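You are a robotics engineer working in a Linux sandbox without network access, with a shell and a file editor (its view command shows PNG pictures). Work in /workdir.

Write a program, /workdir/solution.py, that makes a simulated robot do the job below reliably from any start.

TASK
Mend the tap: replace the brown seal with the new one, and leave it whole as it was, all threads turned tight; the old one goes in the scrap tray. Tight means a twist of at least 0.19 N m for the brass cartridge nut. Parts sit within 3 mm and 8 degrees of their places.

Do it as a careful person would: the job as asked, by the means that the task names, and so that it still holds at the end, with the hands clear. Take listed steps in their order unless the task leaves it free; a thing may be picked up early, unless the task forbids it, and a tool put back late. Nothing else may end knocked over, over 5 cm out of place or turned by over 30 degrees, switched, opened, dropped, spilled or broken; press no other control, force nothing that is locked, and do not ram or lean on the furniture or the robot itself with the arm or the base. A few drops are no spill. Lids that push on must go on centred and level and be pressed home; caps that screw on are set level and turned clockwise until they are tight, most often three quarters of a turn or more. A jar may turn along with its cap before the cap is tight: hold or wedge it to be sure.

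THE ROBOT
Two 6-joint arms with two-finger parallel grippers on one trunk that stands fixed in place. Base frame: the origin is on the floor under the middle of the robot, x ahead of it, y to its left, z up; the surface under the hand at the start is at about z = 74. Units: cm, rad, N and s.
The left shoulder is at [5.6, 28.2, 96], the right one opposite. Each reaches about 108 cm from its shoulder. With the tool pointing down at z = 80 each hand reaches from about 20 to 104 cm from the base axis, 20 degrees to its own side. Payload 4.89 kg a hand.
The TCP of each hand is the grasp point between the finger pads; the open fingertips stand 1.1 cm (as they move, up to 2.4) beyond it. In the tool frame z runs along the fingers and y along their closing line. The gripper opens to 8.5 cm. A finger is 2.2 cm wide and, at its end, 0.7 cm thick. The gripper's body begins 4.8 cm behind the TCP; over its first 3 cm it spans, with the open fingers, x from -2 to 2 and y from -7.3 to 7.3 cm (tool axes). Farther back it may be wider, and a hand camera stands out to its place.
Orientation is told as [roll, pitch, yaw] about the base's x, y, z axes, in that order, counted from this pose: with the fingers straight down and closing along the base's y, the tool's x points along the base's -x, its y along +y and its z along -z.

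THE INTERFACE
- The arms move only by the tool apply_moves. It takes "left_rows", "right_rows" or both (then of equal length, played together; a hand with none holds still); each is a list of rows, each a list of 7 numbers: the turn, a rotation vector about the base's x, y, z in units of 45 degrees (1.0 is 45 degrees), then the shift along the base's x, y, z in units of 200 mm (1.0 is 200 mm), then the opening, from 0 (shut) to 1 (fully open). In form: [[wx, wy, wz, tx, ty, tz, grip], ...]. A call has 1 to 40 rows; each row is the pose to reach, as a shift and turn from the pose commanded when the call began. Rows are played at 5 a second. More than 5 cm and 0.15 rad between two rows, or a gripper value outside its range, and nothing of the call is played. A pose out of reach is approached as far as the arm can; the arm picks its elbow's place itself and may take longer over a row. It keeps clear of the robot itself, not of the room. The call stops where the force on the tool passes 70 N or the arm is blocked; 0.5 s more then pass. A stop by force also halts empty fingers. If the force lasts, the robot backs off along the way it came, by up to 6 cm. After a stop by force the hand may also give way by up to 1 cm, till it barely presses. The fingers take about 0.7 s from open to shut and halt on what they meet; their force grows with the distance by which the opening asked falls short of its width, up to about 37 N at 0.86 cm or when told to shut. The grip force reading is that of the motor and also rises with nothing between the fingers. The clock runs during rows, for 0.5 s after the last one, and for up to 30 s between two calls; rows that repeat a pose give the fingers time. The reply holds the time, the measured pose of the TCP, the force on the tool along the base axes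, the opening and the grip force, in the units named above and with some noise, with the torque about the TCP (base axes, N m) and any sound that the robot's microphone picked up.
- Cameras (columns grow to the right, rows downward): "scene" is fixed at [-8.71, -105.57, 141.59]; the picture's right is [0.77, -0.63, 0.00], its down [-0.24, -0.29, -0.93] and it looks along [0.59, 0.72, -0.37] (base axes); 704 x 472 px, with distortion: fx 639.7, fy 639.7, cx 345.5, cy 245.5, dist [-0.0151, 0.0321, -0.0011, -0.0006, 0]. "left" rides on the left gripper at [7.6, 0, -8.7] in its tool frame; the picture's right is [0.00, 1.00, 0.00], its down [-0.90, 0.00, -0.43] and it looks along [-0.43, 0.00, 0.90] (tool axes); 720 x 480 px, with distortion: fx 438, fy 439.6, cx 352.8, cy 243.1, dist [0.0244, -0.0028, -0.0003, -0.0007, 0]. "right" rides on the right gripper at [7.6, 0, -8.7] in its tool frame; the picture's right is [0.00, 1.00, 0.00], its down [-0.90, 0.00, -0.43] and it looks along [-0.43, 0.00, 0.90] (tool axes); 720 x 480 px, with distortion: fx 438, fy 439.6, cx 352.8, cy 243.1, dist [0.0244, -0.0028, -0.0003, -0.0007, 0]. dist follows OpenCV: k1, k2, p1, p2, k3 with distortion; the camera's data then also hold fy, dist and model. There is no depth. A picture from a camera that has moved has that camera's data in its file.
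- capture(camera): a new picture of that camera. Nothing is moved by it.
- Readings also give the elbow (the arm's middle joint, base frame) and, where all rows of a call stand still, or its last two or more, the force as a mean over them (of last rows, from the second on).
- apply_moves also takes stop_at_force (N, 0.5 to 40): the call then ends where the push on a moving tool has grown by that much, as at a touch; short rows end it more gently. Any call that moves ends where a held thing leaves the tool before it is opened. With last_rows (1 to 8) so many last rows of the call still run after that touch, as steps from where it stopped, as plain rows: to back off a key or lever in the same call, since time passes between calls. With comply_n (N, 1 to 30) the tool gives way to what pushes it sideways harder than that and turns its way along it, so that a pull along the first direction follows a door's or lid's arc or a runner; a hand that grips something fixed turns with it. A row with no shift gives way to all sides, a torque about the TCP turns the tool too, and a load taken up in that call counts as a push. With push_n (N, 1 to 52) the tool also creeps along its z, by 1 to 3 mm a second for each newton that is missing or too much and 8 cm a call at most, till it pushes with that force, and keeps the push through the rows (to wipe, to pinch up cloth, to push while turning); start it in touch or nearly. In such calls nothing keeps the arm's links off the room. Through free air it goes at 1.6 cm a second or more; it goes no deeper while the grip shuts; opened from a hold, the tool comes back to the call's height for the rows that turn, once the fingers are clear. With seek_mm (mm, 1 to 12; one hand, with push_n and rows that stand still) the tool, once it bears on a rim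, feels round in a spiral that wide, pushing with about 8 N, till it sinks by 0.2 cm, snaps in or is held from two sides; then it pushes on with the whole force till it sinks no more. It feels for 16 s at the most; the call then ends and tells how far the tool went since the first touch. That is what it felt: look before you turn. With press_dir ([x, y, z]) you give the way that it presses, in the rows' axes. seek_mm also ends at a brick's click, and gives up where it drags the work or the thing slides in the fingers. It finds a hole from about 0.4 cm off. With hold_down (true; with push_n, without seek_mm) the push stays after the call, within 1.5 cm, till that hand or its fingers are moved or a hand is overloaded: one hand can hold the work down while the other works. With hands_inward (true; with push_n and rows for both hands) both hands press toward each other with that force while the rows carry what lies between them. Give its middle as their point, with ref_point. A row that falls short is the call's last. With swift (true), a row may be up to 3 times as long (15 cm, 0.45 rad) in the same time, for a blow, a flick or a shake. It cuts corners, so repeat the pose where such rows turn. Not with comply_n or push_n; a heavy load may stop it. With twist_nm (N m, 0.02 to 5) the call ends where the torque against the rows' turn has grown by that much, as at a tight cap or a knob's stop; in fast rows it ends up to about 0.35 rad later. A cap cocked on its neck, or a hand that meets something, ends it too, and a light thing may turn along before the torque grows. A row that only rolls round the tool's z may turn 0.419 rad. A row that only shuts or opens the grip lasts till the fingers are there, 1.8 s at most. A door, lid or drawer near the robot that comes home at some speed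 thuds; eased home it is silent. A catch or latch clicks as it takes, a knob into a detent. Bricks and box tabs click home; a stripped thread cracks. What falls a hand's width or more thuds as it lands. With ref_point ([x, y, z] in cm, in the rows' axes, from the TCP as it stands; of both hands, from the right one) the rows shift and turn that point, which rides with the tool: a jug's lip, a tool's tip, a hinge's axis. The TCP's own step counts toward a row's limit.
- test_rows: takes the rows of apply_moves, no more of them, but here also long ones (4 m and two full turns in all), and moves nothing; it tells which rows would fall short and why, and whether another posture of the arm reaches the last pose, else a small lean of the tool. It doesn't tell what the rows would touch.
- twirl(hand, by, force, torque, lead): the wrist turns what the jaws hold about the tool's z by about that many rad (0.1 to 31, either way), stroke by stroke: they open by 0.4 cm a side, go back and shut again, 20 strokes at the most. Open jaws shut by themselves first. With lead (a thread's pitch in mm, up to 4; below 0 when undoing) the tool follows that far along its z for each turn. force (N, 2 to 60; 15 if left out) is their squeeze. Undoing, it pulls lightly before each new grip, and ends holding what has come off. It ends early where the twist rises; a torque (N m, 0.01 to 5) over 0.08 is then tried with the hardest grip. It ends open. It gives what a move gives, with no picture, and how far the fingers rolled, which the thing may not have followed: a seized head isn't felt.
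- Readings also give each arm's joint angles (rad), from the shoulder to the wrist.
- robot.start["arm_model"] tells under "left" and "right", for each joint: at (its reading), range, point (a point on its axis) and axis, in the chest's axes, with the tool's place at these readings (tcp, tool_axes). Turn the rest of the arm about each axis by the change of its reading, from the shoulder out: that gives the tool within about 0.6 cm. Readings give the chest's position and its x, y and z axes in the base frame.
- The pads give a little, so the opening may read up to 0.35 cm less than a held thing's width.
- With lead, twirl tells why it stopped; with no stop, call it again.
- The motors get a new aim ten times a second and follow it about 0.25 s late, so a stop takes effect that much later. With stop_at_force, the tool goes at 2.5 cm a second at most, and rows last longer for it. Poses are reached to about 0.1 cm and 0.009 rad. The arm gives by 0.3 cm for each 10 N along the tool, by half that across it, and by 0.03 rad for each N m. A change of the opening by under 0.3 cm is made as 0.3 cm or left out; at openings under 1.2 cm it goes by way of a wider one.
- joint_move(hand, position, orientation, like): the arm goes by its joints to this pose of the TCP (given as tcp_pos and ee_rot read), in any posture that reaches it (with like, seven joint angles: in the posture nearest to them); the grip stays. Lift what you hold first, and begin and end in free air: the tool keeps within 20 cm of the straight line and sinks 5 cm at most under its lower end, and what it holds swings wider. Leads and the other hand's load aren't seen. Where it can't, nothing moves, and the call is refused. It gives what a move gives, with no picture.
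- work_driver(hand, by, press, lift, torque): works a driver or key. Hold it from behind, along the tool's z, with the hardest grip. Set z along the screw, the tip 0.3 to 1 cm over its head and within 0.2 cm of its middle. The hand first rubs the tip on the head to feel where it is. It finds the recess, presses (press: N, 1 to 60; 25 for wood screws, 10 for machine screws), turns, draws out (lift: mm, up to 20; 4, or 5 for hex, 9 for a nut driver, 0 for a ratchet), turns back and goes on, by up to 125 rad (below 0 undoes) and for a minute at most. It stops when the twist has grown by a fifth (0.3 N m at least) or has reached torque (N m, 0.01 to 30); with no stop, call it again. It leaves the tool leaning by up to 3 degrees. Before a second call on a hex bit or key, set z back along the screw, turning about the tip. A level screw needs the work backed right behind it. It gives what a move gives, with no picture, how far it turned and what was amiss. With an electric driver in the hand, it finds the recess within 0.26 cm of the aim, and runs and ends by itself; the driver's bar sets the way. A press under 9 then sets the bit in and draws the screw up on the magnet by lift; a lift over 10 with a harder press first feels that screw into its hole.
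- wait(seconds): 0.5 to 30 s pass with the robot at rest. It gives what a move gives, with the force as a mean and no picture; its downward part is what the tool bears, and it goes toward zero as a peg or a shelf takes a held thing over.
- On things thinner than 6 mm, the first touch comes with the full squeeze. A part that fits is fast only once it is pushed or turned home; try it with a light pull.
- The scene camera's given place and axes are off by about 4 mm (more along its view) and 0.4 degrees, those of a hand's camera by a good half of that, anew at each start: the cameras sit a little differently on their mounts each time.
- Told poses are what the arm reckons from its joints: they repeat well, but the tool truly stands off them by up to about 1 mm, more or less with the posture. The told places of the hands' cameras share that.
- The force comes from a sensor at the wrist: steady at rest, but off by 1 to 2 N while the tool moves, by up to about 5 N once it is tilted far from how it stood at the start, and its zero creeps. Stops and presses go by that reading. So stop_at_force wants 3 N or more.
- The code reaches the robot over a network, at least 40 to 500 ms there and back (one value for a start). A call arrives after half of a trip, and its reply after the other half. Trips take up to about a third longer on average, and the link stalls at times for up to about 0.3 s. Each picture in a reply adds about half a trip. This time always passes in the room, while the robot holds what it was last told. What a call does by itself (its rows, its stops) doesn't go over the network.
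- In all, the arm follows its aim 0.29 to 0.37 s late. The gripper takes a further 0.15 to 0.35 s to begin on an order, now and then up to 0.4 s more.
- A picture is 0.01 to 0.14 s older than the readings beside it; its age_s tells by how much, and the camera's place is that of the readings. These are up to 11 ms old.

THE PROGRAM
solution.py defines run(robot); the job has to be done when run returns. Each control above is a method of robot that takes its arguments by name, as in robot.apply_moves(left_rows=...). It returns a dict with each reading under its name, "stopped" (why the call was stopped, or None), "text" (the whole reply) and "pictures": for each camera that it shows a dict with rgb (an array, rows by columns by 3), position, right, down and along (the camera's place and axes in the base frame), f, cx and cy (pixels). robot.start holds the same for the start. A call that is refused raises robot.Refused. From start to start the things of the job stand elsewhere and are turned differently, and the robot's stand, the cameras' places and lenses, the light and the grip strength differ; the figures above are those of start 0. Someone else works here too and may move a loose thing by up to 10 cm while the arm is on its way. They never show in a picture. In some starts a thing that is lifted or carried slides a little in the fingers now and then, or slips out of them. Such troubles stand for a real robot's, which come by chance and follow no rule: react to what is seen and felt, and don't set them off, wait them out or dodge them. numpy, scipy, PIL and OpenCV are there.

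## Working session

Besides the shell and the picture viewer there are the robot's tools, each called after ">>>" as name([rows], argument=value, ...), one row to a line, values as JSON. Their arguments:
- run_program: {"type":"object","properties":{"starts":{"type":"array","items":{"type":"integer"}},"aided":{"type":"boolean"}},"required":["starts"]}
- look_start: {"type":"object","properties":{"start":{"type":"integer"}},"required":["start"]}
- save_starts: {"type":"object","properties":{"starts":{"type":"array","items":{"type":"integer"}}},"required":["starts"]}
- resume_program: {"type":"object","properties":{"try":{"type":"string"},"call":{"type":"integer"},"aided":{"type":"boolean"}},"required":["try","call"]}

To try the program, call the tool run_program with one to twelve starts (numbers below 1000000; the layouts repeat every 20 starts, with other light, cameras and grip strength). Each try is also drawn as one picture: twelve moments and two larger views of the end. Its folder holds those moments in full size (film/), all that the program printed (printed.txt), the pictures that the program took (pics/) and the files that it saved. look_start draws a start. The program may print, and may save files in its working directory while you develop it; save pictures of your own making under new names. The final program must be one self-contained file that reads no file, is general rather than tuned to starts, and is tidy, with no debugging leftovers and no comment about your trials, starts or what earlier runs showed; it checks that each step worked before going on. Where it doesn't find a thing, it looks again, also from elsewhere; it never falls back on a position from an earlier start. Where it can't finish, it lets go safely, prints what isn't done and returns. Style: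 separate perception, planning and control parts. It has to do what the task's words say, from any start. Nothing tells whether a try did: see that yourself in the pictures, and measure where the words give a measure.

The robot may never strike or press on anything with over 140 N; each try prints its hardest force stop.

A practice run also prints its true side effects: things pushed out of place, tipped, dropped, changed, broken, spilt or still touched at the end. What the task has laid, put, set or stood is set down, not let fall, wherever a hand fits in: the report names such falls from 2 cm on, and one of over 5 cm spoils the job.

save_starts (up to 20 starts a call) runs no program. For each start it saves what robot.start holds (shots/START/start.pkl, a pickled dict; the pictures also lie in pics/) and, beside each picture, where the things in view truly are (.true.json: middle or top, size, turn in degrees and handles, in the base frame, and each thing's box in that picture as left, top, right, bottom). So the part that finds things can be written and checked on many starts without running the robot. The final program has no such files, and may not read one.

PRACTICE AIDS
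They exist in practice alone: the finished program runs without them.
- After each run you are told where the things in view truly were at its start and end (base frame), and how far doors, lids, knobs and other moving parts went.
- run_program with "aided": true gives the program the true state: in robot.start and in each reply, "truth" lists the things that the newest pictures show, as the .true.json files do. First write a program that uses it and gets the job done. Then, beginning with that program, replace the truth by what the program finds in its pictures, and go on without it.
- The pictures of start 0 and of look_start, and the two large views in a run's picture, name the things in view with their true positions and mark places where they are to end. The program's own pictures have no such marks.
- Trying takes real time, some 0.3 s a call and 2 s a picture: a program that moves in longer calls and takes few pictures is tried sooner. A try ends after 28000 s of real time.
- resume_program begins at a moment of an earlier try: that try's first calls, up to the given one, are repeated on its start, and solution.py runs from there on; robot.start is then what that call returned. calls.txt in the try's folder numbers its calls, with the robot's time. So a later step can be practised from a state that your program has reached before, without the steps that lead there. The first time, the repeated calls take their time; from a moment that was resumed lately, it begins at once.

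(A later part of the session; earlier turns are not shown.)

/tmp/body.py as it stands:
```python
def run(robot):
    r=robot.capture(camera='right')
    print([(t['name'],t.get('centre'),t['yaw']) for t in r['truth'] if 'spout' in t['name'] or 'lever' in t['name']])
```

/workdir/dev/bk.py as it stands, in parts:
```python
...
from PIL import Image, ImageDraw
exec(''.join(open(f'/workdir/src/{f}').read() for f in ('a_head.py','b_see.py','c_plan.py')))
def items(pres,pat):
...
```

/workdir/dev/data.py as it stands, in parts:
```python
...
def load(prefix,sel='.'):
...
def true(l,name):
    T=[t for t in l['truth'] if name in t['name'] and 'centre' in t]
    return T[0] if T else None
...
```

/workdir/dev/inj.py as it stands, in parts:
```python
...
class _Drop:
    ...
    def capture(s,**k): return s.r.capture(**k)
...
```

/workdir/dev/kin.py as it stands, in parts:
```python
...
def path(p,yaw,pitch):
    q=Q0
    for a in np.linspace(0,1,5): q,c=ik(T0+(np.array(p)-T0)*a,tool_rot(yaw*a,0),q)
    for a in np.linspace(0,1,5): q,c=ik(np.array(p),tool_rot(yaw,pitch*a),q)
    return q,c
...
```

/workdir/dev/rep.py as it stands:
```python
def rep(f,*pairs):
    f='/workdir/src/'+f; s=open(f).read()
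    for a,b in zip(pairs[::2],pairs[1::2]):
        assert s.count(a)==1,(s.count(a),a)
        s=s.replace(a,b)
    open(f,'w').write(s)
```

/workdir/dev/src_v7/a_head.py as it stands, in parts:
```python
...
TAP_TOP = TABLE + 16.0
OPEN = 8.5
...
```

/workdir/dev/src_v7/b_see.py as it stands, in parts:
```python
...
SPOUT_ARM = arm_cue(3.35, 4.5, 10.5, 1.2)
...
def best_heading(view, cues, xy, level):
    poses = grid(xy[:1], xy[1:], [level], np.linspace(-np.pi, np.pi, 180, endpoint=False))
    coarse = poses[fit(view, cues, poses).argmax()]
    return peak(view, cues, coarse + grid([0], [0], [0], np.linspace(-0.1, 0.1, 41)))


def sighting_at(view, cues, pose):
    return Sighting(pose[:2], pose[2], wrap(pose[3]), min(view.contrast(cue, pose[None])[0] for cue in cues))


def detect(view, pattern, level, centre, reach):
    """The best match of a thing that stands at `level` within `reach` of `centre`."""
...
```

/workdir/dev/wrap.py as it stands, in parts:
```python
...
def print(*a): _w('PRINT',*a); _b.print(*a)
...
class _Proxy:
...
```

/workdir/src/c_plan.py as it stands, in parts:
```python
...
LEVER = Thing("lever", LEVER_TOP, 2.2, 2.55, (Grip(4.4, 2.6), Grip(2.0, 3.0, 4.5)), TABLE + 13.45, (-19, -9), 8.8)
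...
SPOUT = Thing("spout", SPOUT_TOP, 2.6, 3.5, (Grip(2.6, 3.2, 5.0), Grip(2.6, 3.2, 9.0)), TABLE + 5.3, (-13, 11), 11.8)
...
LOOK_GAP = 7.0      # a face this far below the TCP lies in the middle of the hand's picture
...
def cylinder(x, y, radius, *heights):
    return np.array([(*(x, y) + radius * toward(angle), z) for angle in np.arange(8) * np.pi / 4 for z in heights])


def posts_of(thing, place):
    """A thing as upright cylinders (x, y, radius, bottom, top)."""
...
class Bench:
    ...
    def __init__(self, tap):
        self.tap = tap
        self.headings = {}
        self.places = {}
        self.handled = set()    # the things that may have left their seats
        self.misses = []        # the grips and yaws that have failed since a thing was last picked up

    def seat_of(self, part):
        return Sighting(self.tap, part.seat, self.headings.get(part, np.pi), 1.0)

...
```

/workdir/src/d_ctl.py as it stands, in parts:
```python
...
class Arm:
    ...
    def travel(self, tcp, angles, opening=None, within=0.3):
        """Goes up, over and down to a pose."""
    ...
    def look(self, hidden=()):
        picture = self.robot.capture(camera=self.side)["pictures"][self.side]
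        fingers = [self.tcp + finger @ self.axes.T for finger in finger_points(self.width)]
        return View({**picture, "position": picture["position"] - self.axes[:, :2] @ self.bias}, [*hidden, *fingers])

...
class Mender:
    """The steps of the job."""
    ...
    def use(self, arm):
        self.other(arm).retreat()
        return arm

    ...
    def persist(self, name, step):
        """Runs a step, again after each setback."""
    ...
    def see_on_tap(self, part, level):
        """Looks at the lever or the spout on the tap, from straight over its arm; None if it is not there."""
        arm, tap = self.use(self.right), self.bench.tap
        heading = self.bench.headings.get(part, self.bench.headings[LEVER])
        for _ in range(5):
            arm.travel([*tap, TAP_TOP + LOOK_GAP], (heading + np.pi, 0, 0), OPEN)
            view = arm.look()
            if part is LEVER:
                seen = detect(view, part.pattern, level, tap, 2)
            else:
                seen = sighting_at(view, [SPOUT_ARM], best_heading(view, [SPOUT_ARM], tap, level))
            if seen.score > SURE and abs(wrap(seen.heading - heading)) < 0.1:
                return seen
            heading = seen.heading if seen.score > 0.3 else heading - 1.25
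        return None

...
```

```bash
cd /workdir; sed -n 700,770p src/d_ctl.py; cat src/b_see.py
```

```text
                arm.shift(sign * 1.1 * way, step=0.07, stop_at_force=3.5)
                touches.append(arm.tcp @ way)
                arm.move(middle)
            arm.move(middle + (np.mean(touches) - middle @ way) * way)

    def fit_new_seal(self):
        arm, tap = self.right, self.bench.tap
        if self.pick_new_seal():
            tcp, angles = leaning_pose(tap, TAP_TOP + 0.3, arm.outward, AT_THE_TIPS)
            arm.travel([*tcp[:2], SAFE], angles)
            arm.move(tcp)
            arm.rise(-2.6, step=1.3, settle=4)      # briskly over the cartridge, which springs the seal round again
            arm.move(leaning_pose(tap, THREAD_TOP + 0.7, arm.outward, AT_THE_TIPS)[0], step=0.5)
            self.centre_by_touch(arm)
            seat = leaning_pose(tap, NEW_SEAL.seat, arm.outward, AT_THE_TIPS)[0][2] - 0.1
            if not self.lower(arm, seat, 8) or abs(arm.width - NEW_SEAL.grips[0].width) > 0.3:
                self.carry_seal_off(arm, NEW_SEAL, replace(self.bench.places[SEAL_REST], level=RAIL_TOP), arm.outward)
                raise Setback("it did not go down the column")
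        arm.set_fingers(6.5)
        arm.lift_clear()

    # ---------------------------------------------------------------- the whole job

    def steps(self):
        yield "find the tap", self.find_tap
        for part in STACK:
            yield f"take off the {part.name}", partial(self.take_off, part)
            if part is LEVER:
                yield "note how the spout stands", self.see_spout
        yield "put the old seal in the scrap tray", self.scrap_old_seal
        yield "fit the new seal", self.fit_new_seal
        for part in reversed(STACK):
            yield f"put back the {part.name}", partial(self.put_on, part)

    def free_hands(self):
        """Sets down, right where it is, whatever a hand still holds."""
        for arm in (self.right, self.left):
            if arm.load:
                with suppress(Setback):
                    arm.touch_down(TABLE + 1.0, 4.0)
                    arm.let_go()

    def stand_clear(self):
        self.free_hands()
        for arm in (self.right, self.left):
            try:
                arm.move([*arm.aim[:2], max(arm.aim[2], HIGH)])
            except Setback as setback:
                print(f"The {arm.side} hand stays where it is: {setback}.")


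def run(robot):
    mender, undone = Mender(robot), []
    steps = list(mender.steps())
    for index, (name, step) in enumerate(steps):
        try:
            mender.persist(name, step)
        except (Failure, robot.Refused) as failure:
            print(f"Could not {name}: {failure}.")
            if not isinstance(failure, Lapse):
                undone += [later for later, _ in steps[index:]]
                break
            undone.append(name)
    mender.stand_clear()
    print(f"Not done: {'; '.join(undone)}." if undone else "The tap is mended and the old seal lies in the scrap tray.")
# ======================================================================================
# Perception
# ======================================================================================

def ramp(values, zero, one):
    return np.clip((values - zero) / (one - zero), 0, 1)


class View:
    """A hand camera's picture, as one map for each kind of surface.

    Colours are taken relative to the wooden top, which cancels brightness and colour cast.
    Chrome that faces up mirrors the ceiling and so counts as grey. `hidden` holds the corner
    points of the solids that are known to be in the way; the pixels they cover are ignored.
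    """

    def __init__(self, picture, hidden):
        self.camera = picture
        rgb = cv2.GaussianBlur(picture["rgb"].astype(np.float32), (0, 0), 1.0)
        red, green, blue = np.log(rgb + 4).transpose(2, 0, 1)
        warmth, tint, shade = red - blue, green - (red + blue) / 2, (red + green + blue) / 3
        wood = np.abs(tint - np.median(tint[tint > np.percentile(tint, 40)])) < 0.08
        wood &= np.abs(warmth - np.percentile(warmth[wood], 70, method="nearest")) < 0.15
        warmth, tint, shade = (values - np.median(values[wood]) for values in (warmth, tint, shade))
        grey = ramp(warmth, -0.06, -0.38) * ramp(warmth, -0.85, -0.62)
        self.maps = {
            "light": 0.6 * shade,
            "grey": grey,
            "chrome": grey * ramp(shade, -1.4, -0.8),
            "white": grey * ramp(shade, -0.8, -0.3),
            "black": grey * ramp(shade, -0.1, -0.55),
            "blue": ramp(warmth, -0.55, -0.8),
            "red": ramp(tint, -0.12, -0.27),
            "brass": ramp(warmth, 0.08, 0.3) * ramp(tint, 0.03, 0.12),
            "brown": (ramp(warmth, -0.02, 0.14) * ramp(warmth - 0.3 * shade, 0.1, 0.3)
                      * ramp(tint, -0.25, -0.13) * ramp(tint, 0.12, 0.05)),
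        }
        self.free = np.ones(grey.shape, np.uint8)
        for solid in hidden:
            self.hide(solid)

    def hide(self, solid):
        corners = np.stack(self.project(solid), -1)
        cv2.fillConvexPoly(self.free, cv2.convexHull(corners.astype(np.int32)), 0)

    def project(self, points):
        camera = self.camera
        rays = points - np.array(camera["position"])
        depth = np.maximum(rays @ np.array(camera["along"]), 0.1)
        x, y = (np.clip(rays @ np.array(camera[axis]) / depth, -2, 2) for axis in ("right", "down"))
        k1, k2, p1, p2, k3 = camera.get("dist", [0] * 5)
        r2 = np.minimum(x * x + y * y, 1.5)
        gain = 1 + r2 * (k1 + r2 * (k2 + r2 * k3))
        column = camera["f"] * (x * gain + 2 * p1 * x * y + p2 * (r2 + 2 * x * x)) + camera["cx"]
        row = camera.get("fy", camera["f"]) * (y * gain + 2 * p2 * x * y + p1 * (r2 + 2 * y * y)) + camera["cy"]
        return column.astype(np.float32), row.astype(np.float32)

    def share(self, surface, points, poses):
        """For each pose (x, y, z, heading): how much of `points` shows the surface; NaN if too few are seen."""
        cos, sin = np.cos(poses[:, 3:]), np.sin(poses[:, 3:])
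        x, y, z = points.T
        placed = np.stack([x * cos - y * sin, x * sin + y * cos, z + 0 * cos], -1) + poses[:, None, :3]
        pixels = self.project(placed)
        seen = cv2.remap(self.free, *pixels, cv2.INTER_NEAREST)
        values = cv2.remap(self.maps[surface], *pixels, cv2.INTER_LINEAR) * seen
        return np.where(seen.mean(1) > 0.55, values.sum(1) / np.maximum(seen.sum(1), 1), np.nan)

    def contrast(self, cue, poses):
        """For each pose, from -1 to 1: how well the picture bears the cue out."""
        batches = np.array_split(poses, 1 + len(poses) // 10000)
        scores = [self.share(cue.surface, cue.inside, batch) - self.share(cue.surface, cue.outside, batch)
                  for batch in batches]
        return np.nan_to_num(np.concatenate(scores))


class Survey(list):
    """Views from several sides, taken as one. A cue then fits only at its true height."""

    def contrast(self, cue, poses):
        return np.mean([view.contrast(cue, poses) for view in self], 0)


@dataclass(frozen=True)
class Cue:
    """Points of a thing (x along its heading, z above its underside) that do and don't show a surface."""
    surface: str
    inside: np.ndarray
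    outside: np.ndarray


def circles(radii, height, gap=0.0):
    """Points on level circles, less a gap on either side of the heading."""
    angles = gap + (np.arange(24) + 0.5) / 24 * 2 * (np.pi - gap)
    return np.array([(*radius * toward(angle), height) for radius in radii for angle in angles])


def round_cue(surface, height, inside, outside, gap=0.0):
    return Cue(surface, circles(inside, height, gap), circles(outside, height, gap))


def arm_cue(height, start, end, half_width, aside=0.0, droop=0.0):
    """The upper face of a chrome arm."""
    along, sides = np.linspace(start, end, 12), np.array([[-1], [1]])
    faces = (grid(along, aside + (sides * (half_width + np.array(steps))).ravel(), [height])
             for steps in ((-0.3, -0.12), (0.12, 0.3)))
    return Cue("grey", *(points - np.outer(points[:, 0], [0, 0, droop]) for points in faces))


def barrel_cues(surface, radius, length):
    """A cylinder that lies on its side, across the heading."""
    top = [(radius * np.sin(angle), y, radius * (1 + np.cos(angle)))
           for angle, y in grid(np.linspace(-0.7, 0.7, 7), np.linspace(-1, 1, 5) * (length / 2 - 0.35))]
    ends = grid(np.linspace(-0.7, 0.7, 7) * radius, np.array([-1, 1]) * (length / 2 + 1.1), [radius])
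    return (Cue(surface, circles((0.3, 0.9), 2 * radius), circles((radius + 1.5,), radius)),
            Cue(surface, np.array(top), ends))


def box_cue(surface, height, length, width):
    steps = np.linspace(-0.9, 0.9, 9)
    rim = np.vstack([grid(steps, [-1, 1]), grid([-1, 1], steps)])
    return Cue(surface, *(np.array([(*point * (np.array([length, width]) / 2 + margin), height)
                                    for point in rim for margin in margins])
                          for margins in ((-0.7, -0.25), (0.25, 0.7))))


# A pattern is a tuple of cues. Its first cue looks the same at any heading and picks the candidates.
PLATE = (round_cue("blue", 0.0, (4.0, 4.8), (9.5, 10.5)),)
TRAY = (round_cue("red", 1.5, (4.0, 5.0), (11.0, 12.0)), box_cue("red", 1.8, 17.0, 12.0))
REST = (round_cue("brown", 0.7, (1.2, 3.1), (6.2, 6.8)), box_cue("brown", 0.5, 9.0, 7.0))
LEVER_TOP = (round_cue("grey", 2.55, (1.7, 1.88), (2.12, 2.3), gap=0.65), arm_cue(2.5, 4.8, 8.4, 0.93),
             Cue("red", grid([3.7, 3.9, 4.1], [-0.3], [2.55]), grid([3.7, 3.9, 4.1], [0.4], [2.55])))
DOME_TOP = (round_cue("chrome", 3.6, (1.6, 1.85, 2.1), (0.8, 1.15, 3.1)),
            round_cue("chrome", 3.6, (1.6, 1.85, 2.1), (0.3, 0.8)))
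NUT_TOP = (round_cue("brass", 3.0, (1.6, 1.9, 2.15), (2.6, 2.9, 3.2)),
           round_cue("light", 2.9, (1.6, 1.9, 2.15), (0.3, 0.7)))
WHITE_RING = (round_cue("white", 0.4, (2.3, 2.5), (1.85, 2.95)),)
SPOUT_ARM = arm_cue(3.35, 4.5, 10.5, 1.2)
SPOUT_TOP = (round_cue("grey", 3.4, (2.27, 2.45), (1.95, 2.77), gap=0.5), SPOUT_ARM)
BLACK_RING = (round_cue("black", 0.35, (2.3, 2.5), (1.85, 2.95)),)
BROWN_RING = (round_cue("brown", 0.35, (2.32, 2.52), (1.85, 3.0)),)

LEVER_BOTTOM = (round_cue("grey", 2.55, (1.7, 1.88), (2.3, 2.5), gap=0.9), arm_cue(0.7, 4.8, 8.4, 0.93))
DOME_BOTTOM = (round_cue("grey", 3.6, (1.85, 2.2, 2.55), (3.0, 3.2)),
               Cue("grey", circles((2.2, 2.55), 3.6), circles((0.4, 0.9), 0.0)))
NUT_BOTTOM = (round_cue("brass", 3.0, (2.1, 2.3), (2.6, 2.9, 3.2)),
              Cue("brass", circles((2.1, 2.3), 3.0), circles((0.4, 0.9), 0.2)))
SPOUT_BOTTOM = (SPOUT_TOP[0], arm_cue(1.45, 4.5, 8.5, 1.2))
LEVER_SIDE = {aside: (*barrel_cues("grey", 2.2, 2.55), arm_cue(3.2, 3.5, 8.4, 0.4, aside, 0.14))
              for aside in (-0.9, 0.9)}
SPOUT_SIDE = {aside: (*barrel_cues("grey", 2.6, 3.5), arm_cue(3.9, 4.0, 9.0, 0.7, aside, 0.11))
              for aside in (-1.0, 1.0)}
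DOME_SIDE = barrel_cues("chrome", 2.8, 3.6)
NUT_SIDE = barrel_cues("brass", 2.45, 3.0)


@dataclass(frozen=True)
class Sighting:
    xy: np.ndarray
    level: float
    heading: float
    score: float
    fallen: object = None   # for a part that is not upright: the form in which it lies


def fit(view, cues, poses):
    return np.mean([view.contrast(cue, poses) for cue in cues], 0)


def peak(view, cues, poses):
    """The middle of the poses that fit best."""
    scores = fit(view, cues, poses)
    weights = np.maximum(scores - scores.max() + 0.02, 0)
    return poses[0] + weights @ (poses - poses[0]) / weights.sum()


def best_heading(view, cues, xy, level):
    poses = grid(xy[:1], xy[1:], [level], np.linspace(-np.pi, np.pi, 180, endpoint=False))
    coarse = poses[fit(view, cues, poses).argmax()]
    return peak(view, cues, coarse + grid([0], [0], [0], np.linspace(-0.1, 0.1, 41)))


def sighting_at(view, cues, pose):
    return Sighting(pose[:2], pose[2], wrap(pose[3]), min(view.contrast(cue, pose[None])[0] for cue in cues))


def detect(view, pattern, level, centre, reach):
    """The best match of a thing that stands at `level` within `reach` of `centre`."""
    size = np.abs(pattern[0].outside[:, :2]).max()
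    steps = np.arange(-reach, reach, size / 12)
    poses = grid(centre[0] + steps, centre[1] + steps, [level], [0.0])
    scores = view.contrast(pattern[0], poses)
    nearby = grid(*[np.linspace(-size / 4, size / 4, 7)] * 2, [0], np.arange(24) * np.pi / 12)
    matches = []
    for _ in range(4):
        pose = poses[scores.argmax()]
        scores[distance(poses[:, :2], pose[:2]) < size] = -1
        pose = pose + nearby[fit(view, pattern[:2], pose + nearby).argmax()]
        for span in (size / 4, size / 10, size / 25):
            shifts = np.linspace(-span, span, 11)
            pose = best_heading(view, pattern, pose[:2], level)
            pose = peak(view, pattern[:2], pose + grid(shifts, shifts, [0], np.array([-0.1, 0, 0.1]) * span))
        matches.append(sighting_at(view, pattern, pose))
    return max(matches, key=lambda match: match.score)
```

```bash
cd /workdir; cat dev/mk.sh; cat dev/inj2.py; cat dev/mid.py; cat runs/066_start4919/printed.txt | head -80; sed -n 1,80p runs/066_start4919/calls.txt | cut -c1-170
```

```text
#!/bin/bash
# mk.sh [extra dev files]: dev build with logging; mk.sh final: clean build
cd /workdir; cat src/[a-z]_*.py > solution.py
[ "$1" = final ] || cat dev/wrap.py "$@" >> solution.py
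python -m pyflakes solution.py 2>/dev/null; python -c "import ast;ast.parse(open('solution.py').read())"; wc -l solution.py

# ---- dev: put the spout back turned, to exercise the straightening
_put=Mender.put_on
def _put1(self,part):
    if part is not SPOUT: return _put(self,part)
    rng=_rnd.Random(repr(self.bench.tap)); d=rng.choice([0,0.13,-0.13,0.3,-0.3,0.45]); h=self.bench.headings[SPOUT]
    _b.print('  [turn]',d); self.bench.headings[SPOUT]=h+d
    try: return _put(self,part)
    finally: self.bench.headings[SPOUT]=h
Mender.put_on=_put1
import sys,re
# mid.py run 'STEP regex' body.py : dev build that resumes before the given step
L=open(f'/workdir/runs/{sys.argv[1]}/log.txt').read().splitlines()
i=next(i for i,l in enumerate(L) if l.startswith('STEP') and re.search(sys.argv[2],l))
st=[l for l in L[:i] if l.startswith('STATE')][-1][6:]
open('/workdir/dev/_mid.py','w').write('''
_S='''+st+'''
_T={t.name:t for t in (*STACK,OLD_SEAL,NEW_SEAL,SCRAP_TRAY,SEAL_REST)}
def _mender(robot):
    m=Mender(_Proxy(robot)); b=m.bench=Bench(np.array(_S['tap'])); m.right.bias=np.array(_S['bias'])
    b.headings={_T[k]:v for k,v in _S['headings'].items()}; b.handled={_T[k] for k in _S['handled']}
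    b.places={_T[k]:Sighting(np.array(v[0]),v[1],v[2],1.0) for k,v in _S['places'].items()}
    for a,g in zip((m.left,m.right),_S['angles']): a.angles=np.array(g); a.opening=min(a.width,OPEN)
    _ST.update(left=m.left,right=m.right); return m
def _steps(m,a,b=None):
    S=list(m.steps()); f=lambda x:next(i for i,s in enumerate(S) if x in s[0])
    for n,s in S[f(a):f(b or a)+1]: m.persist(n,s)
'''+open(sys.argv[3]).read())
print('resume at call',eval(st)['n'])
import os; os.system('/workdir/dev/mk.sh dev/_mid.py')
Trying again to take off the lever: it slipped out of the fingers.
The nut holds a twist of 0.41 N m after 4.3 turns.
The tap is mended and the old seal lies in the scrap tray.
1 1.2 s apply_moves
2 4.3 s apply_moves
3 6.7 s apply_moves
4 6.8 s capture
5 9.6 s apply_moves
6 9.9 s capture
7 13.8 s apply_moves
8 14.0 s capture
9 19.4 s apply_moves
10 21.7 s apply_moves
11 21.9 s capture
12 26.4 s apply_moves
13 26.6 s capture
14 28.1 s apply_moves
15 31.1 s apply_moves
16 33.9 s apply_moves
17 36.6 s apply_moves
18 38.1 s apply_moves
19 40.6 s apply_moves
20 42.5 s apply_moves
21 42.8 s capture
22 46.2 s apply_moves
23 46.4 s capture
24 49.1 s apply_moves
25 49.4 s capture
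26 54.7 s apply_moves
27 59.4 s apply_moves
28 59.6 s capture
29 63.0 s apply_moves
30 63.2 s capture
31 66.8 s apply_moves
32 67.0 s capture
33 71.5 s apply_moves
34 71.7 s capture
35 76.2 s apply_moves
36 76.4 s capture
37 80.9 s apply_moves
38 81.1 s capture
39 88.6 s apply_moves
40 91.3 s apply_moves
41 94.4 s apply_moves
42 96.5 s apply_moves
43 99.0 s apply_moves
44 103.3 s apply_moves
45 107.1 s apply_moves
46 112.0 s apply_moves
47 114.7 s apply_moves
48 117.5 s apply_moves
49 119.6 s apply_moves
50 121.9 s apply_moves
51 126.8 s apply_moves
52 128.2 s apply_moves
53 132.5 s apply_moves
54 137.7 s apply_moves
55 140.2 s apply_moves
56 145.0 s apply_moves
57 146.9 s apply_moves
58 148.4 s apply_moves
59 151.2 s apply_moves
60 156.5 s apply_moves
61 161.6 s apply_moves
62 161.8 s capture
63 166.3 s apply_moves
64 166.5 s capture
65 170.9 s apply_moves
66 171.1 s capture
67 180.1 s apply_moves
68 180.3 s capture
69 183.3 s apply_moves
70 183.5 s capture
71 186.3 s apply_moves
72 187.8 s apply_moves
73 190.9 s apply_moves
74 193.5 s apply_moves
75 196.0 s apply_moves
76 198.1 s apply_moves
77 201.5 s apply_moves
78 204.0 s apply_moves
79 208.5 s apply_moves
80 210.4 s apply_moves
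```

```bash
cd /workdir; cat > solution.py <<'E'
def run(robot):
    for side in ("left","right"):
        print(side, robot.start[side+"_tcp_pos"], robot.start[side+"_ee_rot"], robot.start[side+"_grip_width"])
    r = robot.capture(camera="scene")
    for t in r.get("truth", []):
        if "spout" in str(t) or "lever" in str(t): print(t)
E
grep -i -E "spout|lever" runs/066_start4919/*.txt | head -20; ls runs/066_start4919
```

```text
runs/066_start4919/printed.txt:Trying again to take off the lever: it slipped out of the fingers.
calls.txt
film
film.png
pics
printed.txt
solution.py
```

>>> resume_program(try="066_start4919", call=64, aided=true)

```text
start 4919: the program ran to its end; ended at 167 s after 1 calls; force stops 0; side effects: none; picture: runs/068_start4919/film.png
truly, at the start (base frame, cm): new seal middle [65.6, -11.7, 75.7], turned -129.0 degrees; chrome spout middle [70.0, 7.6, 81.0], turned -140.0 degrees; white bearing ring middle [73.0, 4.0, 83.2], turned -90.0 degrees; chrome dome middle [73.0, 4.0, 85.4], turned -90.0 degrees; tap lever middle [69.7, 4.0, 88.7], turned -90.0 degrees; brown seal middle [73.0, 4.0, 79.0], turned -90.0 degrees; scrap tray top [76.0, 34.0, 74.4], turned -90.0 degrees; seal rest middle [65.6, -11.7, 74.7], turned -129.0 degrees
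truly, at the end (base frame, cm): new seal middle [65.6, -11.7, 75.7], turned -129.0 degrees; chrome spout middle [70.2, 7.7, 81.0], turned -142.0 degrees; chrome dome middle [73.0, 4.0, 85.4], turned -90.0 degrees; blue cartridge middle [73.0, 4.0, 86.0], turned -90.0 degrees; tap lever middle [51.4, -5.1, 75.3], turned -91.0 degrees; brown seal middle [73.0, 4.0, 79.0], turned -91.0 degrees; scrap tray top [76.0, 34.0, 74.4], turned -90.0 degrees; seal rest middle [65.6, -11.7, 74.7], turned -129.0 degrees; flow meter middle [66.2, 60.9, 79.3], turned -90.0 degrees; flow meter middle [66.2, 67.5, 79.3], turned -90.0 degrees
left [39.98, 54.98, 112.03] [0.0, -0.002, -0.002] 8.47
right [50.43, -7.85, 94.99] [0.006, 0.002, 0.653] 8.51
{'name': 'chrome spout', 'centre': [70.2, 7.7, 81.0], 'size': [5.2, 14.4, 3.5], 'yaw': -142.0, 'tilt': 1, 'foot_top_z': [79.1, 82.9]}
{'name': 'tap lever', 'centre': [51.4, -5.1, 75.3], 'size': [4.4, 11.0, 2.6], 'yaw': -91.0, 'tilt': 0, 'foot_top_z': [74.0, 76.6]}
```

```bash
cd /workdir; cp /tmp/final_v7.py solution.py; ls shots | head -40; python - <<'E'
import json,glob
for s in range(20):
    out={}
    for f in glob.glob(f'shots/{s}/pics/*.true.json'):
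        d=json.load(open(f))
        L=d if isinstance(d,list) else d.get('things',d)
        for t in L:
            if t['name'] in('chrome spout','tap lever'): out[t['name']]=(t['yaw'],t.get('centre'))
    print(s,out)
E
cat dev/wrap.py; cat dev/sum.py
```

```text
0
1
10
1029
11
1130
12
120
1231
13
1332
14
1433
15
1534
16
1635
17
1736
18
1837
19
1938
2
2039
221
3
322
4
423
5
524
6
625
7
726
8
827
9
928
0 {'chrome spout': (-140.0, [65.0, 7.6, 81.0]), 'tap lever': (-90.0, [64.7, 4.0, 88.7])}
1 {'chrome spout': (-140.0, [65.0, -2.4, 81.0]), 'tap lever': (-90.0, [64.7, -6.0, 88.7])}
2 {'chrome spout': (-140.0, [65.0, 2.6, 81.0]), 'tap lever': (-90.0, [64.7, -1.0, 88.7])}
3 {'chrome spout': (-140.0, [60.0, 2.6, 81.0]), 'tap lever': (-90.0, [59.7, -1.0, 88.7])}
4 {'chrome spout': (-140.0, [65.0, -2.4, 81.0]), 'tap lever': (-90.0, [64.7, -6.0, 88.7])}
5 {'chrome spout': (-140.0, [65.0, -2.4, 81.0]), 'tap lever': (-90.0, [64.7, -6.0, 88.7])}
6 {'chrome spout': (-140.0, [70.0, -7.4, 81.0]), 'tap lever': (-90.0, [69.7, -11.0, 88.7])}
7 {'chrome spout': (-140.0, [65.0, 12.6, 81.0]), 'tap lever': (-90.0, [64.7, 9.0, 88.7])}
8 {'chrome spout': (-140.0, [65.0, 12.6, 81.0]), 'tap lever': (-90.0, [64.7, 9.0, 88.7])}
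9 {'chrome spout': (-140.0, [60.0, 2.6, 81.0]), 'tap lever': (-90.0, [59.7, -1.0, 88.7])}
10 {'chrome spout': (-140.0, [60.0, 7.6, 81.0]), 'tap lever': (-90.0, [59.7, 4.0, 88.7])}
11 {'chrome spout': (-140.0, [60.0, 2.6, 81.0]), 'tap lever': (-90.0, [59.7, -1.0, 88.7])}
12 {'chrome spout': (-140.0, [70.0, -2.4, 81.0]), 'tap lever': (-90.0, [69.7, -6.0, 88.7])}
13 {'chrome spout': (-140.0, [65.0, 2.6, 81.0]), 'tap lever': (-90.0, [64.7, -1.0, 88.7])}
14 {'chrome spout': (-140.0, [65.0, -2.4, 81.0]), 'tap lever': (-90.0, [64.7, -6.0, 88.7])}
15 {'chrome spout': (-140.0, [70.0, -2.4, 81.0]), 'tap lever': (-90.0, [69.7, -6.0, 88.7])}
16 {'chrome spout': (-140.0, [60.0, -2.4, 81.0]), 'tap lever': (-90.0, [59.7, -6.0, 88.7])}
17 {'chrome spout': (-140.0, [65.0, 2.6, 81.0]), 'tap lever': (-90.0, [64.7, -1.0, 88.7])}
18 {'chrome spout': (-140.0, [70.0, 2.6, 81.0]), 'tap lever': (-90.0, [69.7, -1.0, 88.7])}
19 {'chrome spout': (-140.0, [70.0, 7.6, 81.0]), 'tap lever': (-90.0, [69.7, 4.0, 88.7])}


# ---- dev logging wrapper
import pickle as _pk, builtins as _b, inspect as _in
_f=open('log.txt','w'); _LOG=[]; _ST={'truth':[], 'watch':None, 'ctx':''}
def _w(*a): _f.write(' '.join(map(str,a))+'\n'); _f.flush()
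def print(*a): _w('PRINT',*a); _b.print(*a)
_N={'lever':('tap lever',3.3),'dome':('chrome dome',0),'nut':('cartridge nut',0),'bearing ring':('bearing',0),'spout':('spout',4.65),'old seal':('brown seal',0),'new seal':('new seal',0),'scrap tray':('scrap tray',0),'seal rest':('seal rest',0)}
def _true(name):
    T=[t for t in _ST['truth'] if _N[name][0] in t['name'] and 'centre' in t]
    if not T: return None
    t=T[0]; az=np.radians(t["yaw"]-(0 if name in("scrap tray","seal rest") else 90)); return t,np.array(t['centre'])-_N[name][1]*np.r_[toward(az),0],az
def _stack(): return '>'.join(f.function for f in _in.stack(0)[::-1] if f.function in Mender.__dict__ and f.function not in('persist','use'))
class _Proxy:
    def __init__(s,r): s.r=r; s.start=r.start; s.Refused=r.Refused; s.n=0
    def __getattr__(s,name):
        def call(**k):
            r=getattr(s.r,name)(**k); s.n+=1; _ST['truth']=r.get('truth',[])
            side='left' if 'left_rows' in k or k.get('camera')=='left' or k.get('hand')=='left' else 'right'
            if name=='capture':
                p=dict(r['pictures'][k['camera']]); p.pop('rgb'); a=_ST[side]
                _LOG.append(dict(tag=f"{_ST['watch']} {_stack().split('>')[-1]}",cam=side,pic=p,truth=_ST['truth'],pos=a.tcp,rot=a.axes,width=a.width)); _pk.dump(_LOG,open('log.pkl','wb'))
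                _w(s.n,'LOOK',_stack()); return r
            if side+'_tcp_pos' not in r: _w(s.n,name,r.get('text','')[:300]); return r
            t=_true(_ST['watch']) if _ST['watch'] else None; tt=''
            if t: tt=f"{t[1].round(2).tolist()} T{t[0]['tilt']} Y{np.degrees(wrap(t[2])):.0f} in{(tool_axes(*r[side+'_ee_rot'][::-1]).T@(t[1]-r[side+'_tcp_pos'])).round(2).tolist()}"
            heard=' '.join(l for l in r.get('text','').split('\n') if 'heard' in l)
            _w(s.n,side[0].upper(),_stack().split('>')[-1],r['time_s'],f"p{r[side+'_tcp_pos']} e{np.round(r[side+'_ee_rot'],2).tolist()} f{r[side+'_force']} tz{r[side+'_torque'][2]} a{k.get(side+'_rows',[[0]])[-1][-1]*8.5:.1f} w{r[side+'_grip_width']} g{r[side+'_grip_force']}",tt,(r.get('stopped') or '').replace('stopped in row','SR').replace(f'({side} hand): the','')[:50],heard)
            if 'short' in r.get('text','') or 'reach' in r.get('text',''): _w('   TEXT',[l for l in r['text'].splitlines() if 'short' in l or 'reach' in l],r[side+'_joint angles'])
            return r
        return call
_detect=detect
def detect(view,pattern,level,centre,reach):
    s=_detect(view,pattern,level,centre,reach); e=''
    nm=[t.name for t in (*STACK,OLD_SEAL,NEW_SEAL,SCRAP_TRAY,SEAL_REST) if t.pattern is pattern]
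    t=_true(nm[0]) if nm else None
    if t:
        e=f"err{(s.xy-t[1][:2]).round(2).tolist()} {np.degrees(wrap(2*(s.heading-t[2]))/2):.1f} T{t[0]['tilt']} z{t[0]['centre'][2]}"
    _w('  SEE',('J-' if isinstance(view,Survey) else '')+(nm[0] if nm else ([f'{f.name}@{np.degrees(f.roll):.0f}' for F in FALLEN.values() for f in F if f.pattern is pattern]+['PLATE'])[0]),f'{s.xy.round(2).tolist()} L{level:.1f} h{np.degrees(s.heading):.1f} score {s.score:.2f}',e); return s
_persist=Mender.persist
def _p(self,name,step):
    _ST.update(left=self.left,right=self.right,watch=([k for k in ('old seal','new seal','lever','dome','nut','bearing ring','spout') if k in name]+['lever'])[0])
    _w('STEP',name); r=_persist(self,name,step); b=self.bench
    _w('STATE',repr(dict(n=self.right.robot.n,tap=b.tap.round(3).tolist(),bias=self.right.bias.round(3).tolist(),headings={k.name:round(float(v),4) for k,v in b.headings.items()},handled=[k.name for k in b.handled],places={k.name:(v.xy.round(2).tolist(),float(v.level),round(float(v.heading),3)) for k,v in b.places.items()},angles=[a.angles.round(3).tolist() for a in (self.left,self.right)])))
    return r
Mender.persist=_p
_run=run
def run(robot): _run(_Proxy(robot))
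import sys,glob,re,os,numpy as np
# sum.py runprefix...: digest of dev logs
for pre in sys.argv[1:]:
  for d in sorted(glob.glob(f'/workdir/runs/{pre}*')):
    if not os.path.exists(d+'/log.txt'): continue
    L=open(d+'/log.txt').read().splitlines()
    sc={}
    for l in L:
        m=re.match(r'\s+SEE (.*?) \[[-\d., ]+\] L.*score ([-\d.]+)(?: err\[(.*?), (.*?)\])?',l)
        if m: sc.setdefault(m[1].strip("[]'"),[]).append((float(m[2]),np.hypot(float(m[3]),float(m[4])) if m[3] else np.nan))
    print(os.path.basename(d),' '.join(f"{k[:9]}:"+'/'.join(f'{s*100:.0f}'+('' if not e>0.3 else f'({e:.1f})') for s,e in v) for k,v in sc.items()))
    nut=[re.search(r'tz(\S+)',l)[1] for l in L if ' snug_up ' in l]
    print('   nut',nut[-4:], 'snap' if any('snap' in l and 'press_lever' in l for l in L) else 'NO SNAP', 'lower calls',sum(' lower ' in l for l in L))
```

```bash
cd /workdir; cat dev/rep.py; cat > /tmp/e.py <<'E'
import sys; sys.path.insert(0,'dev'); from rep import rep
rep('d_ctl.py',
'''        arm, tap = self.use(self.right), self.bench.tap
        heading = self.bench.headings.get(part, self.bench.headings[LEVER])
        for _ in range(5):
            arm.travel([*tap, TAP_TOP + LOOK_GAP], (heading + np.pi, 0, 0), OPEN)
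            view = arm.look()
            if part is LEVER:
                seen = detect(view, part.pattern, level, tap, 2)
            else:
                seen = sighting_at(view, [SPOUT_ARM], best_heading(view, [SPOUT_ARM], tap, level))
''',
'''        arm, bench = self.use(self.right), self.bench
        heading = bench.headings.get(part, bench.headings[LEVER])
        lever = [cylinder(*post) for post in posts_of(LEVER, bench.seat_of(LEVER))] if bench.lever_on else []
        for _ in range(5):
            arm.travel([*bench.tap, TAP_TOP + LOOK_GAP], (heading + np.pi, 0, 0), OPEN)
            if part is LEVER:
                seen = detect(arm.look(), part.pattern, level, bench.tap, 2)
            else:
                view = arm.look(lever)
                seen = sighting_at(view, [SPOUT_ARM], best_heading(view, [SPOUT_ARM], bench.tap, level))
''')
rep('c_plan.py',
'''        self.handled = set() ''',
'''        self.lever_on = True
        self.handled = set() ''')
E
python /tmp/e.py; cat > dev/_t.py <<'E'
def run(robot):
    m=Mender(_Proxy(robot)); m.persist("find the tap",m.find_tap)
    _ST['watch']='spout'
    o=[]
    s=m.see_on_tap(SPOUT,SPOUT.seat); o.append(s and (round(np.degrees(s.heading),2),round(s.score,2)))
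    if s:
        m.bench.headings[SPOUT]=s.heading
        s=m.see_on_tap(SPOUT,SPOUT.seat); o.append(s and (round(np.degrees(s.heading),2),round(s.score,2)))
    m.persist("take off the lever",partial(m.take_off,LEVER)); m.bench.lever_on=False
    for _ in range(2):
        s=m.see_on_tap(SPOUT,SPOUT.seat); o.append(s and (round(np.degrees(s.heading),2),round(s.score,2)))
    print('RES',[tuple(map(float,x)) if x else None for x in o])
E
dev/mk.sh dev/_t.py
```

```text
def rep(f,*pairs):
    f='/workdir/src/'+f; s=open(f).read()
    for a,b in zip(pairs[::2],pairs[1::2]):
        assert s.count(a)==1,(s.count(a),a)
        s=s.replace(a,b)
    open(f,'w').write(s)
1394 solution.py
```

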